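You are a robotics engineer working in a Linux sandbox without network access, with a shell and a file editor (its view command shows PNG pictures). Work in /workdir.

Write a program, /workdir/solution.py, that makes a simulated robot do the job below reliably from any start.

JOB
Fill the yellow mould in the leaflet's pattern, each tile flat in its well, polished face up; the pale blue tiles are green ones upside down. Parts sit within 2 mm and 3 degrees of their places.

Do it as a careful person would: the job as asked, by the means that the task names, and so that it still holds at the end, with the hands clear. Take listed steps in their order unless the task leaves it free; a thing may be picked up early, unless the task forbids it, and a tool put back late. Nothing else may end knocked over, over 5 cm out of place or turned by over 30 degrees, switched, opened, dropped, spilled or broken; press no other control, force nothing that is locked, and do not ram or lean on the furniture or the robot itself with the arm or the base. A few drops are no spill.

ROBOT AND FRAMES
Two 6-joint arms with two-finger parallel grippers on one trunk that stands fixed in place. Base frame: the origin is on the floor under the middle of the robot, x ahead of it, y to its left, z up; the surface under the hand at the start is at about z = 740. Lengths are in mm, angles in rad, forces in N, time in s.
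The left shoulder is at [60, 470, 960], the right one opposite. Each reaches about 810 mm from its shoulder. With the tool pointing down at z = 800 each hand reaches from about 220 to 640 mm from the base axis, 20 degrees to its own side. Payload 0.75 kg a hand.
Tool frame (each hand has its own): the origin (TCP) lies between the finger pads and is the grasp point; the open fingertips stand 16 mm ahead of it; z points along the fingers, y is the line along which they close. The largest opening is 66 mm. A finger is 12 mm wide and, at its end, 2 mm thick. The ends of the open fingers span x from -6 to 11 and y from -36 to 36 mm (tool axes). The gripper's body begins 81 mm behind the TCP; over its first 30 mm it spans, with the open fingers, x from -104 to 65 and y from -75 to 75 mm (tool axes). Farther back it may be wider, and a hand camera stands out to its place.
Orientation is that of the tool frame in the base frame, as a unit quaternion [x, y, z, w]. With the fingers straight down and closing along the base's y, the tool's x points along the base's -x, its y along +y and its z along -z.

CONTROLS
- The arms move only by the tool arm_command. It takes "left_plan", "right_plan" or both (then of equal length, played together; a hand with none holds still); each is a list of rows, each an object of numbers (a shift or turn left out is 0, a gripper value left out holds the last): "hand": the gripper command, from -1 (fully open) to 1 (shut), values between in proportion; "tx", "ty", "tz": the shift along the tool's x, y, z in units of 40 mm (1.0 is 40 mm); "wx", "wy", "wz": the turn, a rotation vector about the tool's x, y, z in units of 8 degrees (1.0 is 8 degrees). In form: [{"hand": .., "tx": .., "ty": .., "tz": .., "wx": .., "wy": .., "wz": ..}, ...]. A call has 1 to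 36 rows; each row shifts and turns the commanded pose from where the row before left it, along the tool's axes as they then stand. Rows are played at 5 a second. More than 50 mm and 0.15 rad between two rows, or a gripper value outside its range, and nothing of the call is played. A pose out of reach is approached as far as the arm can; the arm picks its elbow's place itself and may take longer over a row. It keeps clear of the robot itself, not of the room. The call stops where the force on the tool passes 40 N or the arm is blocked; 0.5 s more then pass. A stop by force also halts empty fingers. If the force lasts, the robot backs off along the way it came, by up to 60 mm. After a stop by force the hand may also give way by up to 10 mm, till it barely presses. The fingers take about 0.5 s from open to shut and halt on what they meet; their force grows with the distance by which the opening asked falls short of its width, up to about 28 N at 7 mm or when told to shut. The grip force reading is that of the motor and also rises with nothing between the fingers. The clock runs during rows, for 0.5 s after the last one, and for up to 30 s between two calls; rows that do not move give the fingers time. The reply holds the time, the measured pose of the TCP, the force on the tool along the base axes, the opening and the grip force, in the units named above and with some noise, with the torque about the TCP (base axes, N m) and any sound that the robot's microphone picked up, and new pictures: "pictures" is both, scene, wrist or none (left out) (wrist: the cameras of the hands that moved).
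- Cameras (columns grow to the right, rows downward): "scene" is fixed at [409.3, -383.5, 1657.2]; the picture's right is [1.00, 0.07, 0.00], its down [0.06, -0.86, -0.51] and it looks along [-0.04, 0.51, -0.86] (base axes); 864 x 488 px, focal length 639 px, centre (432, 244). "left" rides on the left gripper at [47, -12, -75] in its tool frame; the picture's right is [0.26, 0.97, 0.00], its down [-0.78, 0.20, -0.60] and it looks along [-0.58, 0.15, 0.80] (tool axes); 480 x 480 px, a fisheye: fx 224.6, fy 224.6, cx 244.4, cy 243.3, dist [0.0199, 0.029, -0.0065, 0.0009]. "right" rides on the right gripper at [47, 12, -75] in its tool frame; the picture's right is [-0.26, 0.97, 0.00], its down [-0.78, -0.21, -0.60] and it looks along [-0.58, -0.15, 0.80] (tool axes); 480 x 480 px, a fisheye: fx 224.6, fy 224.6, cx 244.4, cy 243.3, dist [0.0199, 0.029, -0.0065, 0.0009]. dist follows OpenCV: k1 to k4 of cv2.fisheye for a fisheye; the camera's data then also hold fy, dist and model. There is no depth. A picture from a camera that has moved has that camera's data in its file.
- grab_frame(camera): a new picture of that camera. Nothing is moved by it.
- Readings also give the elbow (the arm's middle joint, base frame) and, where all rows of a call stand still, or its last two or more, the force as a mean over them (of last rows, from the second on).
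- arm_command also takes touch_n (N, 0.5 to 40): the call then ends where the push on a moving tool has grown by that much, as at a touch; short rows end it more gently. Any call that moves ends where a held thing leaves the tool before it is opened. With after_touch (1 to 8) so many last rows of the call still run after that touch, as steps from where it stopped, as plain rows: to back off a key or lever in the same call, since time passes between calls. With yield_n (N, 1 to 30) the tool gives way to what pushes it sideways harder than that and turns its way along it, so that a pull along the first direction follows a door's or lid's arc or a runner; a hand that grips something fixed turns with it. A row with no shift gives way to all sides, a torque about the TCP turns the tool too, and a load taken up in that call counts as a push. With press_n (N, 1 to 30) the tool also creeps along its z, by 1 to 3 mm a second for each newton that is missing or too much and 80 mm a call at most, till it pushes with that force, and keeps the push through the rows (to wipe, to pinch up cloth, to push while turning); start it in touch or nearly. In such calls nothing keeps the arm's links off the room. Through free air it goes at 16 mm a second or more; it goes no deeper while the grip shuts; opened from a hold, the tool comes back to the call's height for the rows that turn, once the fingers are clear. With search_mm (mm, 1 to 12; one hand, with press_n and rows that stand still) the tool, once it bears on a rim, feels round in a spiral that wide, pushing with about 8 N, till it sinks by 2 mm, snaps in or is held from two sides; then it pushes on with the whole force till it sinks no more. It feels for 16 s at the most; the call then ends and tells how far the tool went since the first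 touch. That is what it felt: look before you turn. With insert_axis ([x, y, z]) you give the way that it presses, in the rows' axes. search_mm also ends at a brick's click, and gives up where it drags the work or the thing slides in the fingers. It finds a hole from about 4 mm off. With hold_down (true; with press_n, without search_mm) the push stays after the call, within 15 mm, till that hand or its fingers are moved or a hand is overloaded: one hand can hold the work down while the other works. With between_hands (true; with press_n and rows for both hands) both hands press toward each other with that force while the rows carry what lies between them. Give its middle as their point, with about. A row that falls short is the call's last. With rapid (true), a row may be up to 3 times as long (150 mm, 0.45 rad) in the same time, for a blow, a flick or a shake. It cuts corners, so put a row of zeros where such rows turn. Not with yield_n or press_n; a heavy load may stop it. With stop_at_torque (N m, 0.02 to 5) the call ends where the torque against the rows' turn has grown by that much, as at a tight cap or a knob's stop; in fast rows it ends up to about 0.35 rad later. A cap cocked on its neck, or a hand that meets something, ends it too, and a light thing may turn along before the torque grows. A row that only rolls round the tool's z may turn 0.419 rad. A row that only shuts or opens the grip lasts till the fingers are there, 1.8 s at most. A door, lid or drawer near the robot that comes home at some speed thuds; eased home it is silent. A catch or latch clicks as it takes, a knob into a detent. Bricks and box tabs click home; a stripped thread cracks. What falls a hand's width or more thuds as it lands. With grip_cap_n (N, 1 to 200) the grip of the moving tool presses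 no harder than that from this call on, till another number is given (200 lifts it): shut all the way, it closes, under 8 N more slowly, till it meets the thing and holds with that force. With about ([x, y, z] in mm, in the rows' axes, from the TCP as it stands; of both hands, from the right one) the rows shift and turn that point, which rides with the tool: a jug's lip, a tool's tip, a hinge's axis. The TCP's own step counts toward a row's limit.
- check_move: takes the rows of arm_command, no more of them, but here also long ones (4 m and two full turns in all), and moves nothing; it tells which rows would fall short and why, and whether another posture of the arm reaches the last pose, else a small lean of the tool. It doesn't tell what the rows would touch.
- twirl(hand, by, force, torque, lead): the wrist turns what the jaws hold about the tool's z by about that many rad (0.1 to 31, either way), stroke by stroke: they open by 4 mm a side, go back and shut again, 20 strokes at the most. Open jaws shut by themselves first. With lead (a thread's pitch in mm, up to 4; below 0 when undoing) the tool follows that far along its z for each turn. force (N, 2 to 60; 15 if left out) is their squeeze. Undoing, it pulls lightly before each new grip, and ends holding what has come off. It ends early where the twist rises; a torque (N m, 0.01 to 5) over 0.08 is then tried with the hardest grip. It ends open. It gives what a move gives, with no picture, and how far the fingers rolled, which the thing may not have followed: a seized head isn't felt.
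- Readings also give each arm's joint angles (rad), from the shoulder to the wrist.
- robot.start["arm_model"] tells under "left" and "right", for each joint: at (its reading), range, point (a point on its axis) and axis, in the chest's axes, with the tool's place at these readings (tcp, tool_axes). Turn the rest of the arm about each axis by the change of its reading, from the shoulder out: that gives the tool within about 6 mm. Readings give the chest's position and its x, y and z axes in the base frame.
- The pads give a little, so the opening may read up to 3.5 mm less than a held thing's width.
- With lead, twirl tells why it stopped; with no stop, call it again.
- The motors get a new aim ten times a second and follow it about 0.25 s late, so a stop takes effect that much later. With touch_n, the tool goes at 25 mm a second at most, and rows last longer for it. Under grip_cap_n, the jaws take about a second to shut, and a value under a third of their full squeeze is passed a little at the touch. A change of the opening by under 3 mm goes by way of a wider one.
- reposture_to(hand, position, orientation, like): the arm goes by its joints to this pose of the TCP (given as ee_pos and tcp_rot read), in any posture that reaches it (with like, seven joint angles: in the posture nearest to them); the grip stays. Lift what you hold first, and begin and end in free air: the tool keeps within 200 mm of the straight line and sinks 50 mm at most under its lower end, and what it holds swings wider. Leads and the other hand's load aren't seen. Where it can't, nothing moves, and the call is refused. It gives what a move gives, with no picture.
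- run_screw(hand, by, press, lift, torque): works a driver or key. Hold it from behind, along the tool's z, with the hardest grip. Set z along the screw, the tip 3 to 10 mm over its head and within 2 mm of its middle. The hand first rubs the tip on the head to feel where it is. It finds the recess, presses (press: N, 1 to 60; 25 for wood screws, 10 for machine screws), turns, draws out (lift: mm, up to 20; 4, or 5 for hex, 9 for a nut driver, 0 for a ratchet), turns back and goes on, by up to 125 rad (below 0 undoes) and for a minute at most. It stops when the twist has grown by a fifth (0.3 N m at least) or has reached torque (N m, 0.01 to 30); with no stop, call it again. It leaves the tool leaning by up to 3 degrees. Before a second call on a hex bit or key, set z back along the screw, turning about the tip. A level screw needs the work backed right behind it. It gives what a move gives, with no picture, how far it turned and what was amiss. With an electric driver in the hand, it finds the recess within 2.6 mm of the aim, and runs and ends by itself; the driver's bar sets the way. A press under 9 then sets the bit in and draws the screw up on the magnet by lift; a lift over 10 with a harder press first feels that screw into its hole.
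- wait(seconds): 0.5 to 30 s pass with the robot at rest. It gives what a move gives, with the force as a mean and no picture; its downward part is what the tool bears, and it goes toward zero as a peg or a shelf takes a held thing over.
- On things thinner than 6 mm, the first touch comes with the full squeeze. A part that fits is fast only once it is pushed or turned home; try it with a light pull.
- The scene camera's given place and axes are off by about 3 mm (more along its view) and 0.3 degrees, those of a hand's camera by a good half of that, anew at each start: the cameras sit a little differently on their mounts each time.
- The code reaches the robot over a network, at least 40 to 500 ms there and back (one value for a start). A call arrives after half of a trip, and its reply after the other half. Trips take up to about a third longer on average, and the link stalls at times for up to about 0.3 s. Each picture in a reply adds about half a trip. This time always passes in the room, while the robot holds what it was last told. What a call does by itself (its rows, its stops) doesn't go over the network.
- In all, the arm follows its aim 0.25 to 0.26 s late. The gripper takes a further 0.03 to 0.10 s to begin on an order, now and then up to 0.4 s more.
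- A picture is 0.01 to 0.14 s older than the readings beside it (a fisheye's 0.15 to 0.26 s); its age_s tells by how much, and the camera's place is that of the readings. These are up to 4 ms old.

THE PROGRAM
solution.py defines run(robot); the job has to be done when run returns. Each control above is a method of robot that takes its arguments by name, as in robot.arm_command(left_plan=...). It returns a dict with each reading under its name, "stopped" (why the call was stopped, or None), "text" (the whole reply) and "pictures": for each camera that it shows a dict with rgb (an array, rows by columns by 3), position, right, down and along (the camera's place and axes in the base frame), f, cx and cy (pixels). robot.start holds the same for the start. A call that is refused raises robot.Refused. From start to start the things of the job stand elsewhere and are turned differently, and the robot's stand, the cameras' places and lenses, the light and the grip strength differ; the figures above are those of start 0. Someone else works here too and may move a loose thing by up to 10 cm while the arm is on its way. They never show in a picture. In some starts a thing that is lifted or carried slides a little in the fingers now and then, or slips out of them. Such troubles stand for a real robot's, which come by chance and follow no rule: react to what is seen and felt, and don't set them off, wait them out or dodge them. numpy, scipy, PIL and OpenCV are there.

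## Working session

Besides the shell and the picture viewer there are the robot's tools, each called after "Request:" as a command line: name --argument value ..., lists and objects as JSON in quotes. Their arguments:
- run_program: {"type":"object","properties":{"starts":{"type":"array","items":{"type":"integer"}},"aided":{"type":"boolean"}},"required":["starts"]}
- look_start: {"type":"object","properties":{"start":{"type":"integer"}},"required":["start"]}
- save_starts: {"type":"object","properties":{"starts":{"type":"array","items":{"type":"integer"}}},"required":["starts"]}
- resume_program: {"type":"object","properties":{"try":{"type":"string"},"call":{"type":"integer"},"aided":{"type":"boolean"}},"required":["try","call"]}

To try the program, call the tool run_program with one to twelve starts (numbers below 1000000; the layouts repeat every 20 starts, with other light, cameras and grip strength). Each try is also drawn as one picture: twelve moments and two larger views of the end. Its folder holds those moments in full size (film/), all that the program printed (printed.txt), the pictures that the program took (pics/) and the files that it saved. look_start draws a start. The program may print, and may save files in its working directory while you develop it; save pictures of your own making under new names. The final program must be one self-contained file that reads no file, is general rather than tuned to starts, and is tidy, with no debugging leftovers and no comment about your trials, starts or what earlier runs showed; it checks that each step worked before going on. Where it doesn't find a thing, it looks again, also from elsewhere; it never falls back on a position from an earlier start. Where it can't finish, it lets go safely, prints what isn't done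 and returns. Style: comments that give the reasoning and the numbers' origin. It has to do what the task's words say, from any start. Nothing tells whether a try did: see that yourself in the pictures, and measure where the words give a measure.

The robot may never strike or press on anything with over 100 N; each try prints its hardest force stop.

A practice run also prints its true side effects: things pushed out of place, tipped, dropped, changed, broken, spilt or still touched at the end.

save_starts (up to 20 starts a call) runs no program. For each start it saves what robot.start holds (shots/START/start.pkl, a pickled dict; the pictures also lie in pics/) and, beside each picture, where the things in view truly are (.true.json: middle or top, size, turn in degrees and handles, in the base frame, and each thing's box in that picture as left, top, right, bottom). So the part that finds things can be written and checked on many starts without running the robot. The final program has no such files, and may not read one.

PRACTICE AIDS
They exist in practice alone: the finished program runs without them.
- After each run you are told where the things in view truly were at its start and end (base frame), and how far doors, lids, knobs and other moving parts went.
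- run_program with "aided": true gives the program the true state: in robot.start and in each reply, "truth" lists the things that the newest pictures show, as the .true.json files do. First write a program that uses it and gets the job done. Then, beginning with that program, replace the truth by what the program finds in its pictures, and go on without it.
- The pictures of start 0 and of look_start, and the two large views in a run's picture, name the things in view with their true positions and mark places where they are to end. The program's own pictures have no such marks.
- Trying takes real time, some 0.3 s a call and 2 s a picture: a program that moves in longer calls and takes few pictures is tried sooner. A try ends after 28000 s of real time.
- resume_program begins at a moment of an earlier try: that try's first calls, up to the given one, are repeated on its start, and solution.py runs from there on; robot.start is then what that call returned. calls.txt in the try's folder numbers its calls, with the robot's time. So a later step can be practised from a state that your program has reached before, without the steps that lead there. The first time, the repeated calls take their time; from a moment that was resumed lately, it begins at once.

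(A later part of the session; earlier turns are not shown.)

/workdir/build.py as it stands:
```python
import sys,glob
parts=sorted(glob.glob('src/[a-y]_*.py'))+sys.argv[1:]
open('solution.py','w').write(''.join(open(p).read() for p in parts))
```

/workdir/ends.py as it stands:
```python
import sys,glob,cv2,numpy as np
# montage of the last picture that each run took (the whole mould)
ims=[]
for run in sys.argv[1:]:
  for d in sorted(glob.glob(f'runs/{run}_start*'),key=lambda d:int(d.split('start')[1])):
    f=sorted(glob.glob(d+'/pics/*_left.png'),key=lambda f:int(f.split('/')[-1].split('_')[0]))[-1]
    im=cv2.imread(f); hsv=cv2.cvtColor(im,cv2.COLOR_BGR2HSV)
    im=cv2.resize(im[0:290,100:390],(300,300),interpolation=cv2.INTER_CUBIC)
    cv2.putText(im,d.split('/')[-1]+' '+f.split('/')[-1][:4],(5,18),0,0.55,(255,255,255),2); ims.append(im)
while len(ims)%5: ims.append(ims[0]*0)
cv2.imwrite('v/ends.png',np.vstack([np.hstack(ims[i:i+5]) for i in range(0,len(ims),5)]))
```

View /workdir/v/ends033.png

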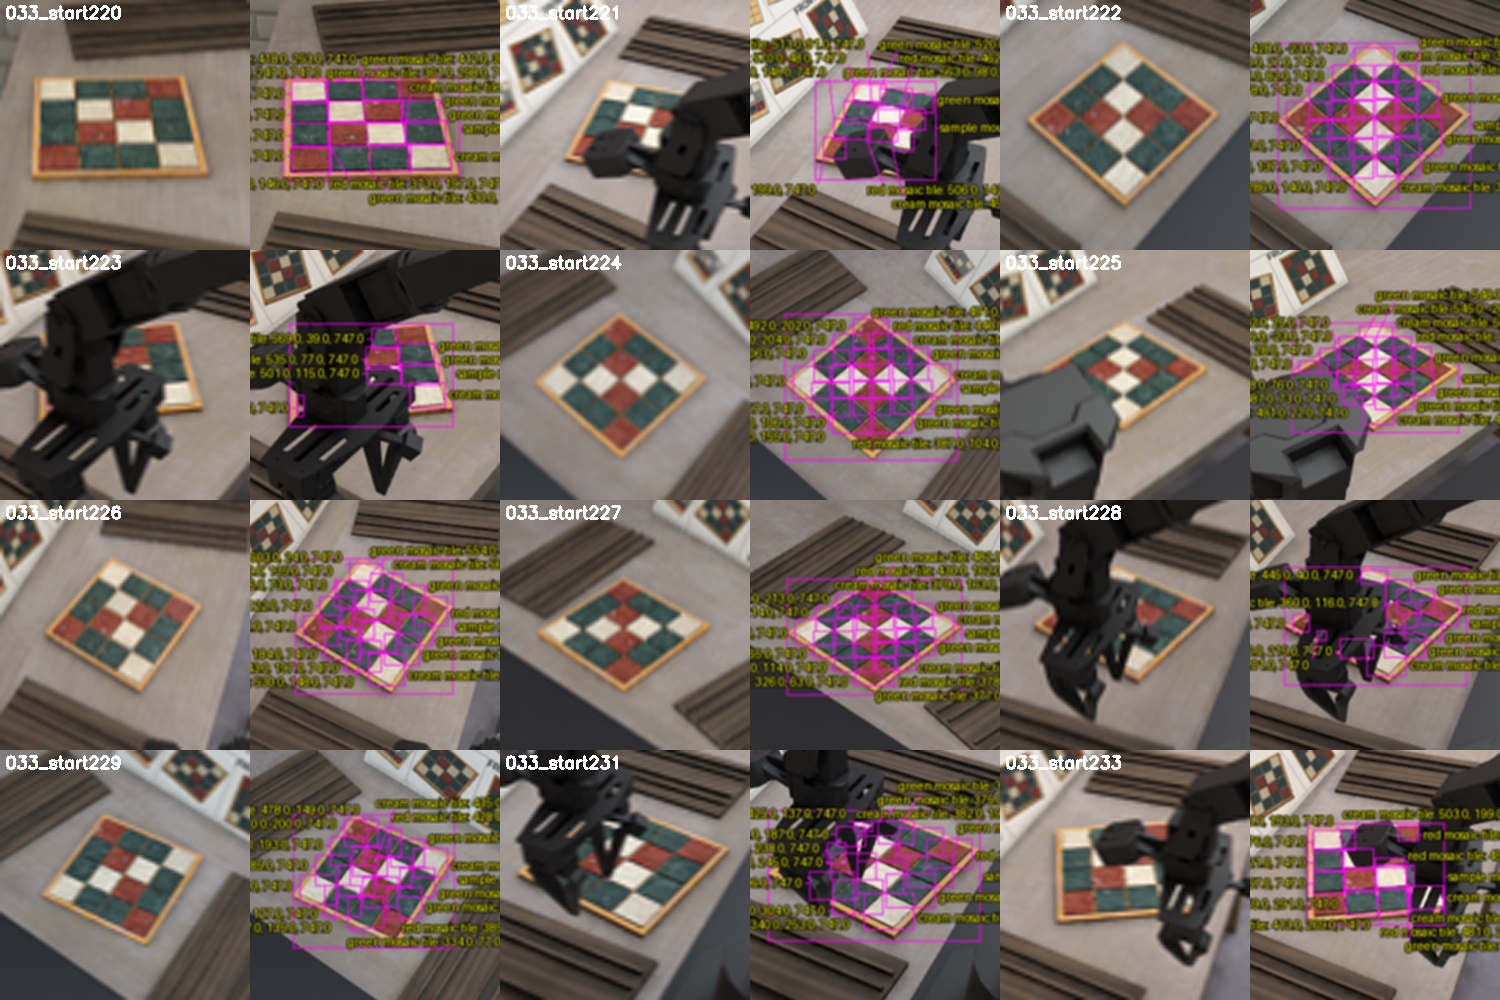

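Request:
run_program --starts '[230,232,234,235,236,237,238,239,241,243,245,248]'

```text
start 230: the program ran to its end; ended at 754 s after 503 calls; force stops 0; side effects: none; picture: runs/034_start230/film.png
truly, at the start (base frame, mm): sample mould middle [456.0, 95.0, 744.0], turned -52.0 degrees; red mosaic tile middle [664.0, 332.0, 760.0], turned -88.0 degrees; green mosaic tile middle [424.0, 324.0, 760.0], turned -87.0 degrees; green mosaic tile middle [566.0, -150.0, 760.0], turned -87.0 degrees; cream mosaic tile middle [582.0, 417.0, 760.0], turned -91.0 degrees; green mosaic tile middle [422.0, 412.0, 760.0], turned -93.0 degrees; red mosaic tile middle [646.0, -148.0, 760.0], turned -83.0 degrees; cream mosaic tile middle [502.0, 413.0, 760.0], turned -87.0 degrees; green mosaic tile middle [584.0, 329.0, 760.0], turned -87.0 degrees; green mosaic tile middle [411.0, -248.0, 760.0], turned -86.0 degrees; cream mosaic tile middle [486.0, -154.0, 760.0], turned -85.0 degrees; red mosaic tile middle [504.0, 327.0, 760.0], turned -85.0 degrees; green mosaic tile middle [491.0, -242.0, 760.0], turned -88.0 degrees; cream mosaic tile middle [662.0, 419.0, 760.0], turned -89.0 degrees; green mosaic tile middle [406.0, -161.0, 760.0], turned -84.0 degrees; green mosaic tile middle [571.0, -238.0, 760.0], turned -86.0 degrees
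truly, at the end (base frame, mm): sample mould middle [435.0, 102.0, 744.0], turned -53.0 degrees; red mosaic tile middle [450.0, 209.0, 747.0], turned 37.0 degrees; green mosaic tile middle [409.0, 178.0, 747.0], turned -143.0 degrees; green mosaic tile middle [481.0, 168.0, 747.0], turned 128.0 degrees; cream mosaic tile middle [399.0, 106.0, 747.0], turned -143.0 degrees; green mosaic tile middle [368.0, 147.0, 747.0], turned -143.0 degrees; red mosaic tile middle [440.0, 137.0, 747.0], turned -143.0 degrees; cream mosaic tile middle [328.0, 116.0, 747.0], turned -143.0 degrees; green mosaic tile middle [512.0, 128.0, 747.0], turned -143.0 degrees; green mosaic tile middle [502.0, 56.0, 747.0], turned 127.0 degrees; cream mosaic tile middle [471.0, 97.0, 747.0], turned -52.0 degrees; red mosaic tile middle [430.0, 66.0, 747.0], turned -143.0 degrees; green mosaic tile middle [390.0, 35.0, 747.0], turned -52.0 degrees; cream mosaic tile middle [543.0, 87.0, 747.0], turned -143.0 degrees; green mosaic tile middle [462.0, 26.0, 747.0], turned 127.0 degrees; green mosaic tile middle [359.0, 75.0, 747.0], turned 37.0 degrees

start 232: the program ran to its end; ended at 784 s after 489 calls; force stops 0; side effects: none; picture: runs/034_start232/film.png
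truly, at the start (base frame, mm): sample mould middle [427.0, 233.0, 744.0], turned 3.0 degrees; red mosaic tile middle [548.0, 419.0, 760.0], turned -98.0 degrees; green mosaic tile middle [310.0, 452.0, 760.0], turned -97.0 degrees; green mosaic tile middle [468.0, -35.0, 760.0], turned -88.0 degrees; cream mosaic tile middle [482.0, 517.0, 760.0], turned -101.0 degrees; green mosaic tile middle [324.0, 540.0, 760.0], turned -104.0 degrees; red mosaic tile middle [548.0, -34.0, 760.0], turned -84.0 degrees; cream mosaic tile middle [403.0, 527.0, 760.0], turned -97.0 degrees; green mosaic tile middle [468.0, 430.0, 760.0], turned -97.0 degrees; green mosaic tile middle [311.0, -130.0, 760.0], turned -87.0 degrees; cream mosaic tile middle [388.0, -37.0, 760.0], turned -86.0 degrees; red mosaic tile middle [389.0, 441.0, 760.0], turned -95.0 degrees; green mosaic tile middle [391.0, -126.0, 760.0], turned -89.0 degrees; cream mosaic tile middle [561.0, 505.0, 760.0], turned -99.0 degrees; green mosaic tile middle [308.0, -43.0, 760.0], turned -85.0 degrees; green mosaic tile middle [471.0, -122.0, 760.0], turned -87.0 degrees
truly, at the end (base frame, mm): sample mould middle [413.0, 242.0, 744.0], turned 3.0 degrees; red mosaic tile middle [340.0, 162.0, 747.0], turned -177.0 degrees; green mosaic tile middle [384.0, 316.0, 747.0], turned -87.0 degrees; green mosaic tile middle [392.0, 164.0, 747.0], turned 93.0 degrees; cream mosaic tile middle [440.0, 217.0, 747.0], turned -87.0 degrees; green mosaic tile middle [338.0, 212.0, 747.0], turned -87.0 degrees; red mosaic tile middle [486.0, 321.0, 747.0], turned 93.0 degrees; cream mosaic tile middle [387.0, 265.0, 747.0], turned -87.0 degrees; green mosaic tile middle [336.0, 263.0, 747.0], turned -87.0 degrees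; green mosaic tile middle [489.0, 270.0, 747.0], turned -88.0 degrees; cream mosaic tile middle [493.0, 169.0, 747.0], turned 3.0 degrees; red mosaic tile middle [438.0, 268.0, 747.0], turned -87.0 degrees; green mosaic tile middle [435.0, 319.0, 747.0], turned 3.0 degrees; cream mosaic tile middle [333.0, 314.0, 747.0], turned -87.0 degrees; green mosaic tile middle [491.0, 219.0, 747.0], turned -87.0 degrees; green mosaic tile middle [443.0, 166.0, 747.0], turned 3.0 degrees

start 234: the program ran to its end; ended at 920 s after 560 calls; force stops 0; side effects: none; picture: runs/034_start234/film.png
truly, at the start (base frame, mm): sample mould middle [400.0, 224.0, 744.0], turned 178.0 degrees; red mosaic tile middle [478.0, 425.0, 760.0], turned -88.0 degrees; green mosaic tile middle [238.0, 419.0, 760.0], turned -87.0 degrees; green mosaic tile middle [445.0, -32.0, 760.0], turned -100.0 degrees; cream mosaic tile middle [397.0, 511.0, 760.0], turned -91.0 degrees; green mosaic tile middle [237.0, 508.0, 760.0], turned -94.0 degrees; red mosaic tile middle [524.0, -47.0, 760.0], turned -95.0 degrees; cream mosaic tile middle [317.0, 508.0, 760.0], turned -88.0 degrees; green mosaic tile middle [398.0, 423.0, 760.0], turned -88.0 degrees; green mosaic tile middle [273.0, -95.0, 760.0], turned -98.0 degrees; cream mosaic tile middle [366.0, -19.0, 760.0], turned -97.0 degrees; red mosaic tile middle [318.0, 422.0, 760.0], turned -86.0 degrees; green mosaic tile middle [352.0, -106.0, 760.0], turned -101.0 degrees; cream mosaic tile middle [477.0, 512.0, 760.0], turned -90.0 degrees; green mosaic tile middle [287.0, -9.0, 760.0], turned -97.0 degrees; green mosaic tile middle [431.0, -119.0, 760.0], turned -98.0 degrees
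truly, at the end (base frame, mm): sample mould middle [377.0, 240.0, 744.0], turned 176.0 degrees; red mosaic tile middle [295.0, 169.0, 747.0], turned 176.0 degrees; green mosaic tile middle [408.0, 315.0, 747.0], turned -94.0 degrees; green mosaic tile middle [456.0, 260.0, 747.0], turned -94.0 degrees; cream mosaic tile middle [449.0, 159.0, 747.0], turned -94.0 degrees; green mosaic tile middle [398.0, 162.0, 747.0], turned -94.0 degrees; red mosaic tile middle [351.0, 216.0, 747.0], turned -94.0 degrees; cream mosaic tile middle [402.0, 213.0, 747.0], turned -94.0 degrees; green mosaic tile middle [358.0, 318.0, 747.0], turned -94.0 degrees; green mosaic tile middle [303.0, 271.0, 747.0], turned -94.0 degrees; cream mosaic tile middle [307.0, 322.0, 747.0], turned -4.0 degrees; red mosaic tile middle [459.0, 311.0, 747.0], turned -94.0 degrees; green mosaic tile middle [299.0, 220.0, 747.0], turned -4.0 degrees; cream mosaic tile middle [354.0, 267.0, 747.0], turned -94.0 degrees; green mosaic tile middle [347.0, 166.0, 747.0], turned 176.0 degrees; green mosaic tile middle [452.0, 210.0, 747.0], turned -94.0 degrees
Setback: the tile has slid up between the fingers

start 235: the program ran to its end; ended at 744 s after 483 calls; force stops 0; side effects: none; picture: runs/034_start235/film.png
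truly, at the start (base frame, mm): sample mould middle [407.0, 19.0, 744.0], turned -86.0 degrees; red mosaic tile middle [513.0, 352.0, 760.0], turned -64.0 degrees; green mosaic tile middle [297.0, 248.0, 760.0], turned -63.0 degrees; green mosaic tile middle [429.0, -175.0, 760.0], turned -82.0 degrees; cream mosaic tile middle [404.0, 397.0, 760.0], turned -67.0 degrees; green mosaic tile middle [259.0, 329.0, 760.0], turned -70.0 degrees; red mosaic tile middle [508.0, -165.0, 760.0], turned -77.0 degrees; cream mosaic tile middle [332.0, 362.0, 760.0], turned -64.0 degrees; green mosaic tile middle [441.0, 317.0, 760.0], turned -63.0 degrees; green mosaic tile middle [284.0, -288.0, 760.0], turned -80.0 degrees; cream mosaic tile middle [349.0, -187.0, 760.0], turned -79.0 degrees; red mosaic tile middle [369.0, 283.0, 760.0], turned -62.0 degrees; green mosaic tile middle [363.0, -274.0, 760.0], turned -83.0 degrees; cream mosaic tile middle [476.0, 431.0, 760.0], turned -66.0 degrees; green mosaic tile middle [271.0, -202.0, 760.0], turned -79.0 degrees; green mosaic tile middle [442.0, -262.0, 760.0], turned -80.0 degrees
truly, at the end (base frame, mm): sample mould middle [394.0, 20.0, 744.0], turned -85.0 degrees; red mosaic tile middle [418.0, 48.0, 747.0], turned -175.0 degrees; green mosaic tile middle [468.0, 53.0, 747.0], turned -85.0 degrees; green mosaic tile middle [316.0, 39.0, 747.0], turned 95.0 degrees; cream mosaic tile middle [422.0, -3.0, 747.0], turned -175.0 degrees; green mosaic tile middle [376.0, -57.0, 747.0], turned -85.0 degrees; red mosaic tile middle [325.0, -62.0, 747.0], turned 5.0 degrees; cream mosaic tile middle [311.0, 90.0, 747.0], turned -85.0 degrees; green mosaic tile middle [362.0, 95.0, 747.0], turned -85.0 degrees;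 green mosaic tile middle [413.0, 99.0, 747.0], turned 95.0 degrees; cream mosaic tile middle [477.0, -49.0, 747.0], turned -85.0 degrees; red mosaic tile middle [464.0, 104.0, 747.0], turned -85.0 degrees; green mosaic tile middle [427.0, -54.0, 747.0], turned -85.0 degrees; cream mosaic tile middle [367.0, 44.0, 747.0], turned -175.0 degrees; green mosaic tile middle [473.0, 2.0, 747.0], turned 95.0 degrees; green mosaic tile middle [320.0, -11.0, 747.0], turned 5.0 degrees

start 236: the program ran to its end; ended at 850 s after 513 calls; force stops 0; side effects: none; picture: runs/034_start236/film.png
truly, at the start (base frame, mm): sample mould middle [422.0, 198.0, 744.0], turned -98.0 degrees; red mosaic tile middle [542.0, 393.0, 760.0], turned -88.0 degrees; green mosaic tile middle [302.0, 386.0, 760.0], turned -87.0 degrees; green mosaic tile middle [507.0, -71.0, 760.0], turned -104.0 degrees; cream mosaic tile middle [461.0, 479.0, 760.0], turned -91.0 degrees; green mosaic tile middle [301.0, 475.0, 760.0], turned -94.0 degrees; red mosaic tile middle [584.0, -92.0, 760.0], turned -99.0 degrees; cream mosaic tile middle [381.0, 475.0, 760.0], turned -88.0 degrees; green mosaic tile middle [462.0, 391.0, 760.0], turned -87.0 degrees; green mosaic tile middle [331.0, -122.0, 760.0], turned -102.0 degrees; cream mosaic tile middle [429.0, -53.0, 760.0], turned -101.0 degrees; red mosaic tile middle [382.0, 389.0, 760.0], turned -85.0 degrees; green mosaic tile middle [409.0, -139.0, 760.0], turned -105.0 degrees; cream mosaic tile middle [541.0, 480.0, 760.0], turned -89.0 degrees; green mosaic tile middle [351.0, -37.0, 760.0], turned -101.0 degrees; green mosaic tile middle [487.0, -157.0, 760.0], turned -102.0 degrees
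truly, at the end (base frame, mm): sample mould middle [412.0, 205.0, 744.0], turned -98.0 degrees; red mosaic tile middle [326.0, 141.0, 747.0], turned 172.0 degrees; green mosaic tile middle [333.0, 191.0, 747.0], turned -98.0 degrees; green mosaic tile middle [485.0, 170.0, 747.0], turned -98.0 degrees; cream mosaic tile middle [391.0, 234.0, 747.0], turned -98.0 degrees; green mosaic tile middle [398.0, 285.0, 747.0], turned -98.0 degrees; red mosaic tile middle [383.0, 184.0, 747.0], turned 82.0 degrees; cream mosaic tile middle [477.0, 119.0, 747.0], turned -98.0 degrees; green mosaic tile middle [492.0, 220.0, 747.0], turned -98.0 degrees; green mosaic tile middle [427.0, 126.0, 747.0], turned -98.0 degrees; cream mosaic tile middle [347.0, 292.0, 747.0], turned -98.0 degrees; red mosaic tile middle [499.0, 270.0, 747.0], turned -98.0 degrees; green mosaic tile middle [448.0, 278.0, 747.0], turned -98.0 degrees; cream mosaic tile middle [434.0, 177.0, 747.0], turned -98.0 degrees; green mosaic tile middle [340.0, 242.0, 747.0], turned -98.0 degrees; green mosaic tile middle [376.0, 133.0, 747.0], turned -98.0 degrees

start 237: the program ran to its end; ended at 1078 s after 689 calls; force stops 0; side effects: none; picture: runs/034_start237/film.png
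truly, at the start (base frame, mm): sample mould middle [403.0, 102.0, 744.0], turned -87.0 degrees; red mosaic tile middle [543.0, 285.0, 760.0], turned -93.0 degrees; green mosaic tile middle [303.0, 299.0, 760.0], turned -92.0 degrees; green mosaic tile middle [472.0, -220.0, 760.0], turned -104.0 degrees; cream mosaic tile middle [469.0, 377.0, 760.0], turned -96.0 degrees; green mosaic tile middle [309.0, 388.0, 760.0], turned -99.0 degrees; red mosaic tile middle [549.0, -241.0, 760.0], turned -99.0 degrees; cream mosaic tile middle [389.0, 381.0, 760.0], turned -93.0 degrees; green mosaic tile middle [463.0, 290.0, 760.0], turned -92.0 degrees; green mosaic tile middle [296.0, -271.0, 760.0], turned -102.0 degrees; cream mosaic tile middle [394.0, -202.0, 760.0], turned -101.0 degrees; red mosaic tile middle [383.0, 295.0, 760.0], turned -90.0 degrees; green mosaic tile middle [374.0, -288.0, 760.0], turned -105.0 degrees; cream mosaic tile middle [549.0, 372.0, 760.0], turned -95.0 degrees; green mosaic tile middle [316.0, -185.0, 760.0], turned -101.0 degrees; green mosaic tile middle [452.0, -306.0, 760.0], turned -102.0 degrees
truly, at the end (base frame, mm): sample mould middle [390.0, 119.0, 744.0], turned -87.0 degrees; red mosaic tile middle [415.0, 145.0, 747.0], turned -177.0 degrees; green mosaic tile middle [467.0, 97.0, 747.0], turned -177.0 degrees; green mosaic tile middle [419.0, 43.0, 747.0], turned -177.0 degrees; cream mosaic tile middle [309.0, 191.0, 747.0], turned -87.0 degrees; green mosaic tile middle [412.0, 197.0, 747.0], turned -87.0 degrees; red mosaic tile middle [317.0, 38.0, 747.0], turned 3.0 degrees; cream mosaic tile middle [417.0, 94.0, 747.0], turned -177.0 degrees; green mosaic tile middle [361.0, 194.0, 747.0], turned -177.0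 degrees; green mosaic tile middle [466.0, 147.0, 747.0], turned -87.0 degrees; cream mosaic tile middle [470.0, 46.0, 747.0], turned -177.0 degrees; red mosaic tile middle [463.0, 199.0, 747.0], turned -87.0 degrees; green mosaic tile middle [315.0, 89.0, 747.0], turned -177.0 degrees; cream mosaic tile middle [364.0, 143.0, 747.0], turned -177.0 degrees; green mosaic tile middle [312.0, 141.0, 747.0], turned -87.0 degrees; green mosaic tile middle [369.0, 41.0, 747.0], turned -177.0 degrees
Setback: stopped in row 3 (left hand): the held thing left the tool; the commanded pose is now the measured one
Setback: stopped in row 4 (left hand): the held thing left the tool; the commanded pose is now the measured one
Setback: stopped in row 4 (left hand): the held thing left the tool; the commanded pose is now the measured one
Setback: the tile isn't seen
Setback: stopped in row 3 (left hand): the held thing left the tool; the commanded pose is now the measured one
Setback: stopped in row 6 (left hand): the held thing left the tool; the commanded pose is now the measured one
Setback: something is in the hand's way

start 238: the program ran to its end; ended at 825 s after 506 calls; force stops 0; side effects: none; picture: runs/034_start238/film.png
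truly, at the start (base frame, mm): sample mould middle [346.0, 148.0, 744.0], turned -104.0 degrees; red mosaic tile middle [477.0, 395.0, 760.0], turned -95.0 degrees; green mosaic tile middle [238.0, 416.0, 760.0], turned -94.0 degrees; green mosaic tile middle [392.0, -87.0, 760.0], turned -87.0 degrees; cream mosaic tile middle [406.0, 489.0, 760.0], turned -98.0 degrees; green mosaic tile middle [247.0, 504.0, 760.0], turned -100.0 degrees; red mosaic tile middle [472.0, -83.0, 760.0], turned -82.0 degrees; cream mosaic tile middle [327.0, 495.0, 760.0], turned -94.0 degrees; green mosaic tile middle [398.0, 402.0, 760.0], turned -94.0 degrees; green mosaic tile middle [239.0, -188.0, 760.0], turned -85.0 degrees; cream mosaic tile middle [313.0, -92.0, 760.0], turned -84.0 degrees; red mosaic tile middle [318.0, 409.0, 760.0], turned -92.0 degrees; green mosaic tile middle [319.0, -180.0, 760.0], turned -88.0 degrees; cream mosaic tile middle [486.0, 482.0, 760.0], turned -96.0 degrees; green mosaic tile middle [233.0, -100.0, 760.0], turned -83.0 degrees; green mosaic tile middle [399.0, -174.0, 760.0], turned -85.0 degrees
truly, at the end (base frame, mm): sample mould middle [348.0, 159.0, 744.0], turned -104.0 degrees; red mosaic tile middle [441.0, 215.0, 747.0], turned -104.0 degrees; green mosaic tile middle [305.0, 91.0, 747.0], turned -104.0 degrees; green mosaic tile middle [392.0, 228.0, 747.0], turned -104.0 degrees; cream mosaic tile middle [330.0, 190.0, 747.0], turned -104.0 degrees; green mosaic tile middle [416.0, 116.0, 747.0], turned -104.0 degrees; red mosaic tile middle [379.0, 178.0, 747.0], turned -14.0 degrees; cream mosaic tile middle [293.0, 252.0, 747.0], turned -104.0 degrees; green mosaic tile middle [268.0, 153.0, 747.0], turned -104.0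 degrees; green mosaic tile middle [342.0, 240.0, 747.0], turned 166.0 degrees; cream mosaic tile middle [404.0, 67.0, 747.0], turned -14.0 degrees; red mosaic tile middle [318.0, 141.0, 747.0], turned -104.0 degrees; green mosaic tile middle [355.0, 79.0, 747.0], turned -104.0 degrees; cream mosaic tile middle [367.0, 129.0, 747.0], turned -104.0 degrees; green mosaic tile middle [281.0, 203.0, 747.0], turned 166.0 degrees; green mosaic tile middle [429.0, 166.0, 747.0], turned -14.0 degrees

start 239: the program ran to its end; ended at 2375 s after 1156 calls; force stops 0; side effects: none; picture: runs/034_start239/film.png
truly, at the start (base frame, mm): sample mould middle [431.0, 146.0, 744.0], turned -84.0 degrees; red mosaic tile middle [547.0, 377.0, 760.0], turned -84.0 degrees; green mosaic tile middle [308.0, 353.0, 760.0], turned -83.0 degrees; green mosaic tile middle [442.0, -47.0, 760.0], turned -89.0 degrees; cream mosaic tile middle [459.0, 456.0, 760.0], turned -87.0 degrees; green mosaic tile middle [300.0, 442.0, 760.0], turned -90.0 degrees; red mosaic tile middle [522.0, -46.0, 760.0], turned -84.0 degrees; cream mosaic tile middle [380.0, 448.0, 760.0], turned -84.0 degrees; green mosaic tile middle [467.0, 369.0, 760.0], turned -83.0 degrees; green mosaic tile middle [285.0, -142.0, 760.0], turned -87.0 degrees; cream mosaic tile middle [362.0, -49.0, 760.0], turned -86.0 degrees; red mosaic tile middle [387.0, 361.0, 760.0], turned -81.0 degrees; green mosaic tile middle [365.0, -138.0, 760.0], turned -90.0 degrees; cream mosaic tile middle [539.0, 464.0, 760.0], turned -86.0 degrees; green mosaic tile middle [282.0, -54.0, 760.0], turned -86.0 degrees; green mosaic tile middle [445.0, -135.0, 760.0], turned -87.0 degrees
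truly, at the end (base frame, mm): sample mould middle [413.0, 162.0, 744.0], turned -83.0 degrees; red mosaic tile middle [480.0, 247.0, 747.0], turned -83.0 degrees; green mosaic tile middle [397.0, 83.0, 747.0], turned -173.0 degrees; green mosaic tile middle [379.0, 235.0, 747.0], turned -173.0 degrees; cream mosaic tile middle [385.0, 185.0, 747.0], turned -173.0 degrees; green mosaic tile middle [486.0, 196.0, 747.0], turned -83.0 degrees; red mosaic tile middle [391.0, 134.0, 747.0], turned 97.0 degrees; cream mosaic tile middle [328.0, 229.0, 747.0], turned -173.0 degrees; green mosaic tile middle [492.0, 145.0, 747.0], turned -173.0 degrees; green mosaic tile middle [448.0, 89.0, 747.0], turned -173.0 degrees; cream mosaic tile middle [441.0, 139.0, 747.0], turned -173.0 degrees; red mosaic tile middle [435.0, 190.0, 747.0], turned -173.0 degrees; green mosaic tile middle [430.0, 241.0, 747.0], turned -173.0 degrees; cream mosaic tile middle [498.0, 95.0, 747.0], turned -83.0 degrees; green mosaic tile middle [335.0, 178.0, 747.0], turned -173.0 degrees; green mosaic tile middle [340.0, 128.0, 747.0], turned -83.0 degrees
Setback: the grip missed the tile
Setback: the grip missed the tile
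Setback: the grip missed the tile
Setback: the grip missed the tile
Setback: the grip missed the tile
Setback: the grip missed the tile
Setback: the grip missed the tile
Setback: the grip missed the tile
Setback: the grip missed the tile
Setback: the grip missed the tile
Setback: the grip missed the tile
Setback: the grip missed the tile
Setback: the grip missed the tile
Setback: the grip missed the tile
Setback: the grip missed the tile
Setback: the grip missed the tile
Setback: the grip missed the tile
Setback: the grip missed the tile
Setback: the grip missed the tile
Setback: the grip missed the tile
Setback: the grip missed the tile
Setback: the grip missed the tile
Setback: the grip missed the tile
Setback: the grip missed the tile
Setback: the grip missed the tile
Setback: the grip missed the tile
Setback: the grip missed the tile
Setback: the grip missed the tile
Setback: the grip missed the tile
Setback: the grip missed the tile
Setback: the grip missed the tile
Setback: the grip missed the tile

start 241: the program ran to its end; ended at 883 s after 546 calls; force stops 0; side effects: none; picture: runs/034_start241/film.png
truly, at the start (base frame, mm): sample mould middle [488.0, 98.0, 744.0], turned 98.0 degrees; red mosaic tile middle [537.0, 339.0, 760.0], turned -95.0 degrees; green mosaic tile middle [298.0, 361.0, 760.0], turned -94.0 degrees; green mosaic tile middle [506.0, -111.0, 760.0], turned -90.0 degrees; cream mosaic tile middle [466.0, 434.0, 760.0], turned -98.0 degrees; green mosaic tile middle [307.0, 449.0, 760.0], turned -101.0 degrees; red mosaic tile middle [586.0, -111.0, 760.0], turned -85.0 degrees; cream mosaic tile middle [386.0, 440.0, 760.0], turned -94.0 degrees; green mosaic tile middle [457.0, 346.0, 760.0],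 turned -94.0 degrees; green mosaic tile middle [348.0, -203.0, 760.0], turned -88.0 degrees; cream mosaic tile middle [426.0, -112.0, 760.0], turned -87.0 degrees; red mosaic tile middle [377.0, 354.0, 760.0], turned -92.0 degrees; green mosaic tile middle [428.0, -200.0, 760.0], turned -91.0 degrees; cream mosaic tile middle [545.0, 426.0, 760.0], turned -96.0 degrees; green mosaic tile middle [346.0, -116.0, 760.0], turned -86.0 degrees; green mosaic tile middle [508.0, -198.0, 760.0], turned -88.0 degrees
truly, at the end (base frame, mm): sample mould middle [456.0, 96.0, 744.0], turned 99.0 degrees; red mosaic tile middle [478.0, 125.0, 747.0], turned -82.0 degrees; green mosaic tile middle [442.0, 17.0, 747.0], turned -172.0 degrees; green mosaic tile middle [420.0, 168.0, 747.0], turned -171.0 degrees; cream mosaic tile middle [543.0, 32.0, 747.0], turned -172.0 degrees; green mosaic tile middle [470.0, 176.0, 747.0], turned -81.0 degrees; red mosaic tile middle [391.0, 10.0, 747.0], turned 8.0 degrees; cream mosaic tile middle [369.0, 161.0, 747.0], turned -172.0 degrees; green mosaic tile middle [535.0, 82.0, 747.0], turned -82.0 degrees; green mosaic tile middle [528.0, 133.0, 747.0], turned -172.0 degrees; cream mosaic tile middle [427.0, 118.0, 747.0], turned -82.0 degrees; red mosaic tile middle [521.0, 183.0, 747.0], turned -81.0 degrees; green mosaic tile middle [492.0, 24.0, 747.0], turned -81.0 degrees; cream mosaic tile middle [485.0, 74.0, 747.0], turned -172.0 degrees; green mosaic tile middle [384.0, 60.0, 747.0], turned -171.0 degrees; green mosaic tile middle [377.0, 110.0, 747.0], turned -82.0 degrees

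start 243: the program ran to its end; ended at 1048 s after 631 calls; force stops 0; side effects: none; picture: runs/034_start243/film.png
truly, at the start (base frame, mm): sample mould middle [547.0, 121.0, 744.0], turned 44.0 degrees; red mosaic tile middle [659.0, 352.0, 760.0], turned -92.0 degrees; green mosaic tile middle [420.0, 360.0, 760.0], turned -90.0 degrees; green mosaic tile middle [543.0, -143.0, 760.0], turned -85.0 degrees; cream mosaic tile middle [583.0, 443.0, 760.0], turned -95.0 degrees; green mosaic tile middle [423.0, 448.0, 760.0], turned -97.0 degrees; red mosaic tile middle [623.0, -137.0, 760.0], turned -80.0 degrees; cream mosaic tile middle [503.0, 444.0, 760.0], turned -91.0 degrees; green mosaic tile middle [579.0, 355.0, 760.0], turned -91.0 degrees; green mosaic tile middle [394.0, -249.0, 760.0], turned -83.0 degrees; cream mosaic tile middle [464.0, -151.0, 760.0], turned -82.0 degrees; red mosaic tile middle [500.0, 358.0, 760.0], turned -89.0 degrees; green mosaic tile middle [473.0, -239.0, 760.0], turned -86.0 degrees; cream mosaic tile middle [663.0, 439.0, 760.0], turned -93.0 degrees; green mosaic tile middle [384.0, -162.0, 760.0], turned -82.0 degrees; green mosaic tile middle [553.0, -231.0, 760.0], turned -83.0 degrees
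truly, at the end (base frame, mm): sample mould middle [539.0, 111.0, 744.0], turned 43.0 degrees; red mosaic tile middle [538.0, 75.0, 747.0], turned -137.0 degrees; green mosaic tile middle [500.0, 41.0, 747.0], turned -137.0 degrees; green mosaic tile middle [507.0, 185.0, 747.0], turned 133.0 degrees; cream mosaic tile middle [432.0, 115.0, 747.0], turned -137.0 degrees; green mosaic tile middle [466.0, 78.0, 747.0], turned -137.0 degrees; red mosaic tile middle [541.0, 147.0, 747.0], turned -47.0 degrees; cream mosaic tile middle [504.0, 112.0, 747.0], turned -137.0 degrees; green mosaic tile middle [613.0, 144.0, 747.0], turned -138.0 degrees; green mosaic tile middle [579.0, 181.0, 747.0], turned 132.0 degrees; cream mosaic tile middle [575.0, 109.0, 747.0], turned -47.0 degrees; red mosaic tile middle [544.0, 219.0, 747.0], turned -138.0 degrees; green mosaic tile middle [572.0, 37.0, 747.0], turned -47.0 degrees; cream mosaic tile middle [647.0, 106.0, 747.0], turned -137.0 degrees; green mosaic tile middle [469.0, 150.0, 747.0], turned 132.0 degrees; green mosaic tile middle [610.0, 71.0, 747.0], turned -48.0 degrees
Setback: the tile isn't seen
Setback: stopped in row 10 (right hand): the held thing left the tool; the commanded pose is now the measured one

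start 245: the program ran to its end; ended at 1165 s after 695 calls; force stops 0; side effects: none; picture: runs/034_start245/film.png
truly, at the start (base frame, mm): sample mould middle [522.0, -9.0, 744.0], turned 93.0 degrees; red mosaic tile middle [650.0, 284.0, 760.0], turned -76.0 degrees; green mosaic tile middle [417.0, 227.0, 760.0], turned -75.0 degrees; green mosaic tile middle [499.0, -193.0, 760.0], turned -88.0 degrees; cream mosaic tile middle [553.0, 350.0, 760.0], turned -79.0 degrees; green mosaic tile middle [397.0, 313.0, 760.0], turned -82.0 degrees; red mosaic tile middle [579.0, -191.0, 760.0], turned -83.0 degrees; cream mosaic tile middle [475.0, 331.0, 760.0], turned -76.0 degrees; green mosaic tile middle [573.0, 265.0, 760.0], turned -75.0 degrees; green mosaic tile middle [344.0, -290.0, 760.0], turned -86.0 degrees; cream mosaic tile middle [419.0, -197.0, 760.0], turned -85.0 degrees; red mosaic tile middle [495.0, 246.0, 760.0], turned -73.0 degrees; green mosaic tile middle [424.0, -285.0, 760.0], turned -89.0 degrees; cream mosaic tile middle [631.0, 369.0, 760.0], turned -77.0 degrees; green mosaic tile middle [339.0, -203.0, 760.0], turned -85.0 degrees; green mosaic tile middle [504.0, -281.0, 760.0], turned -86.0 degrees
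truly, at the end (base frame, mm): sample mould middle [425.0, 24.0, 744.0], turned 95.0 degrees; red mosaic tile middle [495.0, 106.0, 747.0], turned -86.0 degrees; green mosaic tile middle [503.0, 5.0, 747.0], turned 95.0 degrees; green mosaic tile middle [499.0, 55.0, 747.0], turned -175.0 degrees; cream mosaic tile middle [553.0, 350.0, 760.0], turned -79.0 degrees; green mosaic tile middle [338.0, 183.0, 744.0], turned -23.0 degrees; red mosaic tile middle [579.0, -191.0, 760.0], turned -83.0 degrees; cream mosaic tile middle [508.0, -46.0, 747.0], turned 5.0 degrees; green mosaic tile middle [573.0, 265.0, 760.0], turned -75.0 degrees; green mosaic tile middle [419.0, 225.0, 760.0], turned 103.0 degrees; cream mosaic tile middle [430.0, -183.0, 760.0], turned -94.0 degrees; red mosaic tile middle [495.0, 246.0, 760.0], turned -73.0 degrees; green mosaic tile middle [457.0, -51.0, 747.0], turned -85.0 degrees; cream mosaic tile middle [631.0, 369.0, 760.0], turned -77.0 degrees; green mosaic tile middle [403.0, 315.0, 760.0], turned -164.0 degrees; green mosaic tile middle [503.0, -280.0, 760.0], turned -86.0 degrees
Setback: something is in the hand's way
Setback: stopped in row 9 (right hand): the held thing left the tool; the commanded pose is now the measured one
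Setback: stopped in row 4 (right hand): the held thing left the tool; the commanded pose is now the measured one
Setback: the grip missed the tile
Setback: something is in the hand's way
Setback: the fingers don't get to the tile
Setback: the tile has slid up between the fingers
Setback: the tile isn't seen
Setback: stopped in row 3 (right hand): the held thing left the tool; the commanded pose is now the measured one
Setback: the tile doesn't go into its well
Setback: the tile has slid up between the fingers
Not done: the tile has slid up between the fingers. Still to fill: 2/4, 2/3, 2/2, 2/1, 3/4, 3/3, 3/2, 3/1, 4/4, 4/3, 4/2, 4/1 (row/column from the far left)
The mould is left 162 mm from its place.

start 248: the program ran to its end; ended at 744 s after 499 calls; force stops 0; side effects: none; picture: runs/034_start248/film.png
truly, at the start (base frame, mm): sample mould middle [400.0, 114.0, 744.0], turned 164.0 degrees; red mosaic tile middle [500.0, 412.0, 760.0], turned -89.0 degrees; green mosaic tile middle [260.0, 409.0, 760.0], turned -88.0 degrees; green mosaic tile middle [470.0, -103.0, 760.0], turned -97.0 degrees; cream mosaic tile middle [420.0, 499.0, 760.0], turned -92.0 degrees; green mosaic tile middle [260.0, 498.0, 760.0], turned -95.0 degrees; red mosaic tile middle [549.0, -115.0, 760.0], turned -93.0 degrees; cream mosaic tile middle [340.0, 497.0, 760.0], turned -89.0 degrees; green mosaic tile middle [420.0, 411.0, 760.0], turned -88.0 degrees; green mosaic tile middle [301.0, -174.0, 760.0], turned -96.0 degrees; cream mosaic tile middle [391.0, -94.0, 760.0], turned -95.0 degrees; red mosaic tile middle [340.0, 410.0, 760.0], turned -86.0 degrees; green mosaic tile middle [381.0, -182.0, 760.0], turned -98.0 degrees; cream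 mosaic tile middle [500.0, 499.0, 760.0], turned -90.0 degrees; green mosaic tile middle [311.0, -87.0, 760.0], turned -94.0 degrees; green mosaic tile middle [460.0, -191.0, 760.0], turned -96.0 degrees
truly, at the end (base frame, mm): sample mould middle [390.0, 131.0, 744.0], turned 164.0 degrees; red mosaic tile middle [484.0, 183.0, 747.0], turned -105.0 degrees; green mosaic tile middle [344.0, 65.0, 747.0], turned -106.0 degrees; green mosaic tile middle [470.0, 134.0, 747.0], turned -106.0 degrees; cream mosaic tile middle [337.0, 225.0, 747.0], turned -106.0 degrees; green mosaic tile middle [456.0, 85.0, 747.0], turned -106.0 degrees; red mosaic tile middle [295.0, 79.0, 747.0], turned -16.0 degrees; cream mosaic tile middle [407.0, 99.0, 747.0], turned -106.0 degrees; green mosaic tile middle [435.0, 198.0, 747.0], turned -106.0 degrees; green mosaic tile middle [309.0, 128.0, 747.0], turned -106.0 degrees; cream mosaic tile middle [443.0, 36.0, 747.0], turned 74.0 degrees; red mosaic tile middle [421.0, 148.0, 747.0], turned -106.0 degrees; green mosaic tile middle [393.0, 50.0, 747.0], turned 74.0 degrees; cream mosaic tile middle [372.0, 163.0, 747.0], turned -106.0 degrees; green mosaic tile middle [386.0, 212.0, 747.0], turned -106.0 degrees; green mosaic tile middle [323.0, 177.0, 747.0], turned -16.0 degrees
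```

```bash
cd /workdir; python3 ends.py 034; head -c 2500 runs/034_start239/calls.txt; ls runs/034_start239/pics | wc -l; cat runs/034_start239/pics/005_*.json | head -40
```

```text
1 3.0 s arm_command
2 4.4 s arm_command
3 5.9 s arm_command
4 7.3 s arm_command
5 10.4 s arm_command
6 12.4 s arm_command
7 12.8 s grab_frame
8 16.8 s arm_command
9 17.1 s grab_frame
10 21.1 s arm_command
11 24.3 s arm_command
12 24.7 s grab_frame
13 34.2 s arm_command
14 37.1 s arm_command
15 37.5 s grab_frame
16 39.2 s arm_command
17 40.6 s arm_command
18 41.0 s grab_frame
19 43.0 s arm_command
20 44.4 s arm_command
21 47.9 s arm_command
22 48.2 s grab_frame
23 50.3 s arm_command
24 51.7 s arm_command
25 52.0 s grab_frame
26 54.0 s arm_command
27 55.4 s arm_command
28 55.8 s grab_frame
29 57.8 s arm_command
30 59.2 s arm_command
31 60.9 s arm_command
32 61.2 s grab_frame
33 70.0 s arm_command
34 70.3 s grab_frame
35 72.0 s arm_command
36 72.4 s grab_frame
37 74.3 s arm_command
38 75.8 s arm_command
39 81.3 s arm_command
40 81.6 s grab_frame
41 82.2 s grab_frame
42 84.5 s arm_command
43 86.0 s arm_command
44 86.3 s grab_frame
45 88.0 s arm_command
46 89.5 s arm_command
47 90.9 s arm_command
48 92.3 s arm_command
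49 93.8 s arm_command
50 94.1 s grab_frame
51 96.2 s arm_command
52 96.6 s grab_frame
53 98.6 s arm_command
54 100.1 s arm_command
55 101.5 s arm_command
56 101.8 s grab_frame
57 113.7 s arm_command
58 116.8 s arm_command
59 117.1 s grab_frame
60 118.8 s arm_command
61 119.2 s grab_frame
62 120.8 s arm_command
63 122.5 s arm_command
64 124.3 s arm_command
65 125.7 s arm_command
66 129.2 s arm_command
67 132.3 s arm_command
68 132.6 s grab_frame
69 136.7 s arm_command
70 137.1 s grab_frame
71 140.2 s arm_command
72 143.7 s arm_command
73 144.0 s grab_frame
74 152.5 s arm_command
75 152.8 s grab_frame
76 154.5 s arm_command
77 156.0 s arm_command
78 157.4 s arm_command
79 157.8 s grab_frame
80 159.4 s arm_command
81 160.8 s arm_command
82 162.7 s arm_command
83 164.2 s arm_command
84 168.0 s arm_command
85 171.3 s arm_command
86 171.6 s grab_frame
87 175.6 s arm_command
88 175.9 s grab_frame
89 179.2 s arm_command
90 182.6 s arm_command
91 183.0 s grab_frame
92 192.7 s arm_command
93 193.0 s grab_frame
94 194.7 s arm_command
95 195.1 s grab_frame
96 196.7 s arm_command
97 198.2 s arm_command
98 200.0 s arm_command
99 201.4 s arm_command
100 206.1 s arm_command
101 209.4 s arm_command
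102 209.7 s grab_frame
103 214.0 s arm_command
104 214.3 s grab_frame
105 218.0 s arm_command
106 221.5 s arm_command
107 221.8 s grab_frame
108 233.2 s arm_command
109 233.6 s grab_frame
110 235.2 s arm_command
111 236.7 s arm_command
112 237.0 s grab_frame
113 238.7 s702cat: 'runs/034_start239/pics/005_*.json': No such file or directory
```

View /workdir/v/ends.png

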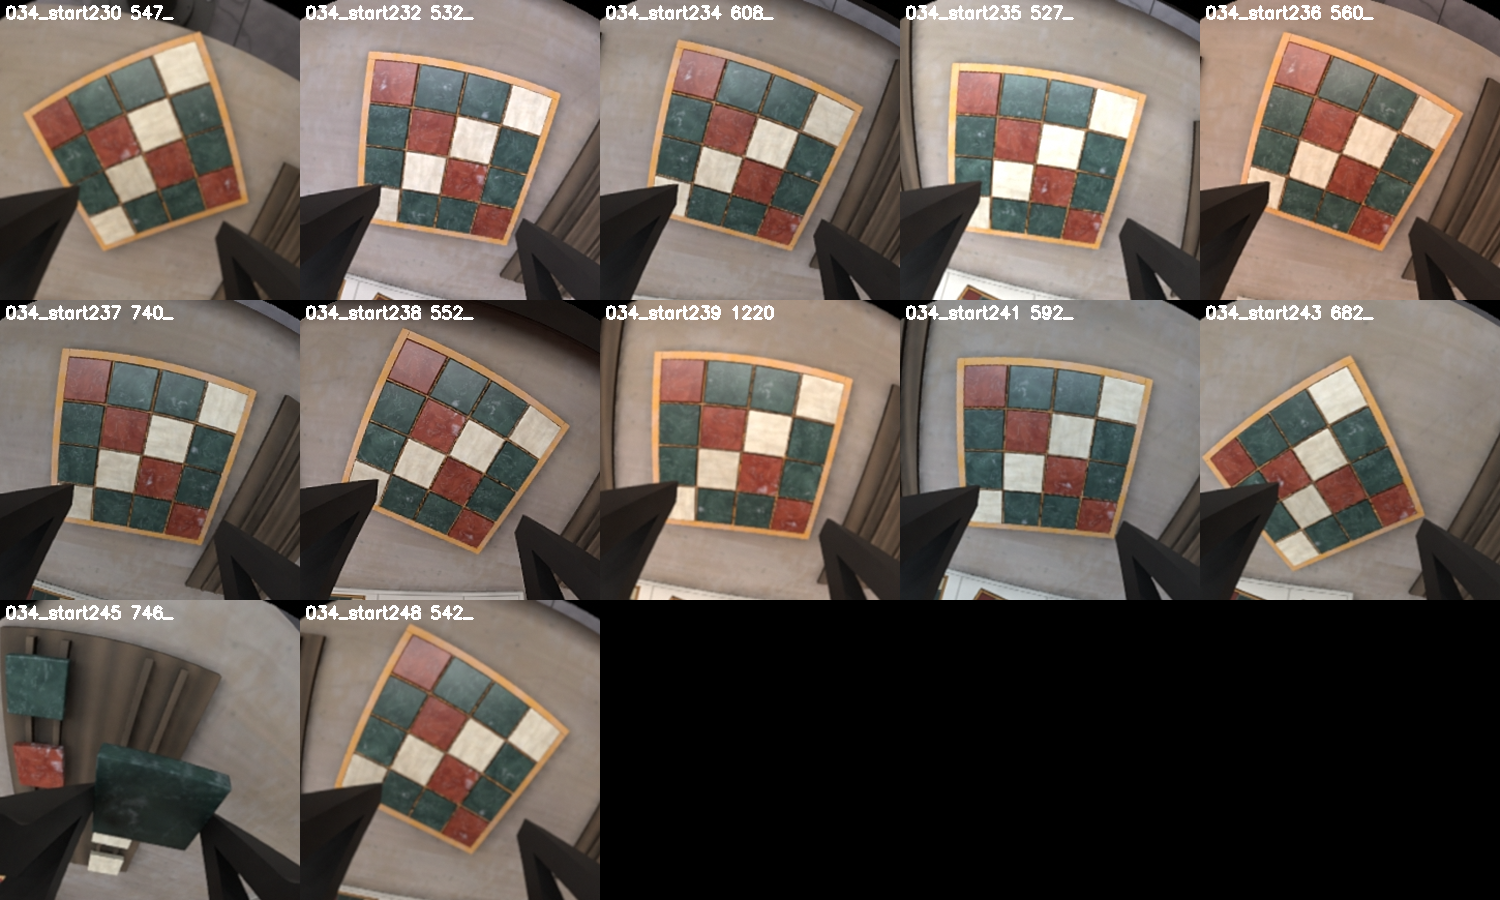

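```bash
cd /workdir && cat e9.py; python3 build.py x_log.py e9.py; rm -f log.txt; cat tr.sh
```

```text
@patch(Job,'recover')
def _(old,self,*a,**k):
    self.rec=getattr(self,'rec',0)+1
    if self.rec>30: raise Enough
    return old(self,*a,**k)
#!/bin/bash
# troubles of a run
for d in $(ls -d /workdir/runs/$1_start* | sort -V); do echo "== ${d##*start} $(grep -c ' straddle' $d/log.txt)n $(head -c 300 $d/printed.txt)"; grep -E "trouble|Setback|Not done|may not|drawn|Error" $d/log.txt | sed -E 's/stopped in row [0-9]+ //; s/; the commanded.*//; s/(trouble|Setback): //; s/ +/ /g; s/\(the readings.*//' | cut -c1-110; done
```

Request:
run_program --starts '[239,245]'

```text
start 239: the program ran to its end; ended at 949 s after 456 calls; force stops 0; side effects: none; picture: runs/035_start239/film.png
truly, at the start (base frame, mm): sample mould middle [431.0, 146.0, 744.0], turned -84.0 degrees; red mosaic tile middle [547.0, 377.0, 760.0], turned -84.0 degrees; green mosaic tile middle [308.0, 353.0, 760.0], turned -83.0 degrees; green mosaic tile middle [442.0, -47.0, 760.0], turned -89.0 degrees; cream mosaic tile middle [459.0, 456.0, 760.0], turned -87.0 degrees; green mosaic tile middle [300.0, 442.0, 760.0], turned -90.0 degrees; red mosaic tile middle [522.0, -46.0, 760.0], turned -84.0 degrees; cream mosaic tile middle [380.0, 448.0, 760.0], turned -84.0 degrees; green mosaic tile middle [467.0, 369.0, 760.0], turned -83.0 degrees; green mosaic tile middle [285.0, -142.0, 760.0], turned -87.0 degrees; cream mosaic tile middle [362.0, -49.0, 760.0], turned -86.0 degrees; red mosaic tile middle [387.0, 361.0, 760.0], turned -81.0 degrees; green mosaic tile middle [365.0, -138.0, 760.0], turned -90.0 degrees; cream mosaic tile middle [539.0, 464.0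, 760.0], turned -86.0 degrees; green mosaic tile middle [282.0, -54.0, 760.0], turned -86.0 degrees; green mosaic tile middle [445.0, -135.0, 760.0], turned -87.0 degrees
truly, at the end (base frame, mm): sample mould middle [425.0, 152.0, 744.0], turned -83.0 degrees; red mosaic tile middle [447.0, 180.0, 747.0], turned -173.0 degrees; green mosaic tile middle [503.0, 136.0, 747.0], turned -173.0 degrees; green mosaic tile middle [459.0, 79.0, 747.0], turned -174.0 degrees; cream mosaic tile middle [509.0, 85.0, 747.0], turned -83.0 degrees; green mosaic tile middle [498.0, 186.0, 747.0], turned -84.0 degrees; red mosaic tile middle [522.0, -46.0, 760.0], turned -84.0 degrees; cream mosaic tile middle [380.0, 448.0, 760.0], turned -84.0 degrees; green mosaic tile middle [441.0, 231.0, 747.0], turned -84.0 degrees; green mosaic tile middle [280.0, -141.0, 760.0], turned -91.0 degrees; cream mosaic tile middle [362.0, -49.0, 760.0], turned -86.0 degrees; red mosaic tile middle [492.0, 237.0, 747.0], turned -84.0 degrees; green mosaic tile middle [362.0, -170.0, 755.0], turned -95.0 degrees; cream mosaic tile middle [453.0, 130.0, 747.0], turned -173.0 degrees; green mosaic tile middle [300.0, -86.0, 757.0], turned -88.0 degrees; green mosaic tile middle [445.0, -138.0, 760.0], turned -88.0 degrees

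start 245: the program ran to its end; ended at 860 s after 528 calls; force stops 0; side effects: none; picture: runs/035_start245/film.png
truly, at the start (base frame, mm): sample mould middle [522.0, -9.0, 744.0], turned 93.0 degrees; red mosaic tile middle [650.0, 284.0, 760.0], turned -76.0 degrees; green mosaic tile middle [417.0, 227.0, 760.0], turned -75.0 degrees; green mosaic tile middle [499.0, -193.0, 760.0], turned -88.0 degrees; cream mosaic tile middle [553.0, 350.0, 760.0], turned -79.0 degrees; green mosaic tile middle [397.0, 313.0, 760.0], turned -82.0 degrees; red mosaic tile middle [579.0, -191.0, 760.0], turned -83.0 degrees; cream mosaic tile middle [475.0, 331.0, 760.0], turned -76.0 degrees; green mosaic tile middle [573.0, 265.0, 760.0], turned -75.0 degrees; green mosaic tile middle [344.0, -290.0, 760.0], turned -86.0 degrees; cream mosaic tile middle [419.0, -197.0, 760.0], turned -85.0 degrees; red mosaic tile middle [495.0, 246.0, 760.0], turned -73.0 degrees; green mosaic tile middle [424.0, -285.0, 760.0], turned -89.0 degrees; cream mosaic tile middle [631.0, 369.0, 760.0], turned -77.0 degrees; green mosaic tile middle [339.0, -203.0, 760.0], turned -85.0 degrees; green mosaic tile middle [504.0, -281.0, 760.0], turned -86.0 degrees
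truly, at the end (base frame, mm): sample mould middle [521.0, -4.0, 744.0], turned 93.0 degrees; red mosaic tile middle [545.0, 23.0, 747.0], turned -177.0 degrees; green mosaic tile middle [598.0, -25.0, 747.0], turned 93.0 degrees; green mosaic tile middle [491.0, 71.0, 747.0], turned 93.0 degrees; cream mosaic tile middle [440.0, 69.0, 747.0], turned -177.0 degrees; green mosaic tile middle [500.0, -81.0, 747.0], turned -177.0 degrees; red mosaic tile middle [497.0, -30.0, 747.0], turned 3.0 degrees; cream mosaic tile middle [494.0, 20.0, 747.0], turned -177.0 degrees; green mosaic tile middle [442.0, 17.0, 747.0], turned -177.0 degrees; green mosaic tile middle [542.0, 74.0, 747.0], turned 93.0 degrees; cream mosaic tile middle [601.0, -76.0, 747.0], turned -87.0 degrees; red mosaic tile middle [593.0, 77.0, 747.0], turned -87.0 degrees; green mosaic tile middle [446.0, -33.0, 747.0], turned 3.0 degrees; cream mosaic tile middle [548.0, -28.0, 747.0], turned -177.0 degrees; green mosaic tile middle [596.0, 26.0, 747.0], turned 93.0 degrees; green mosaic tile middle [551.0, -79.0, 747.0], turned 3.0 degrees
```

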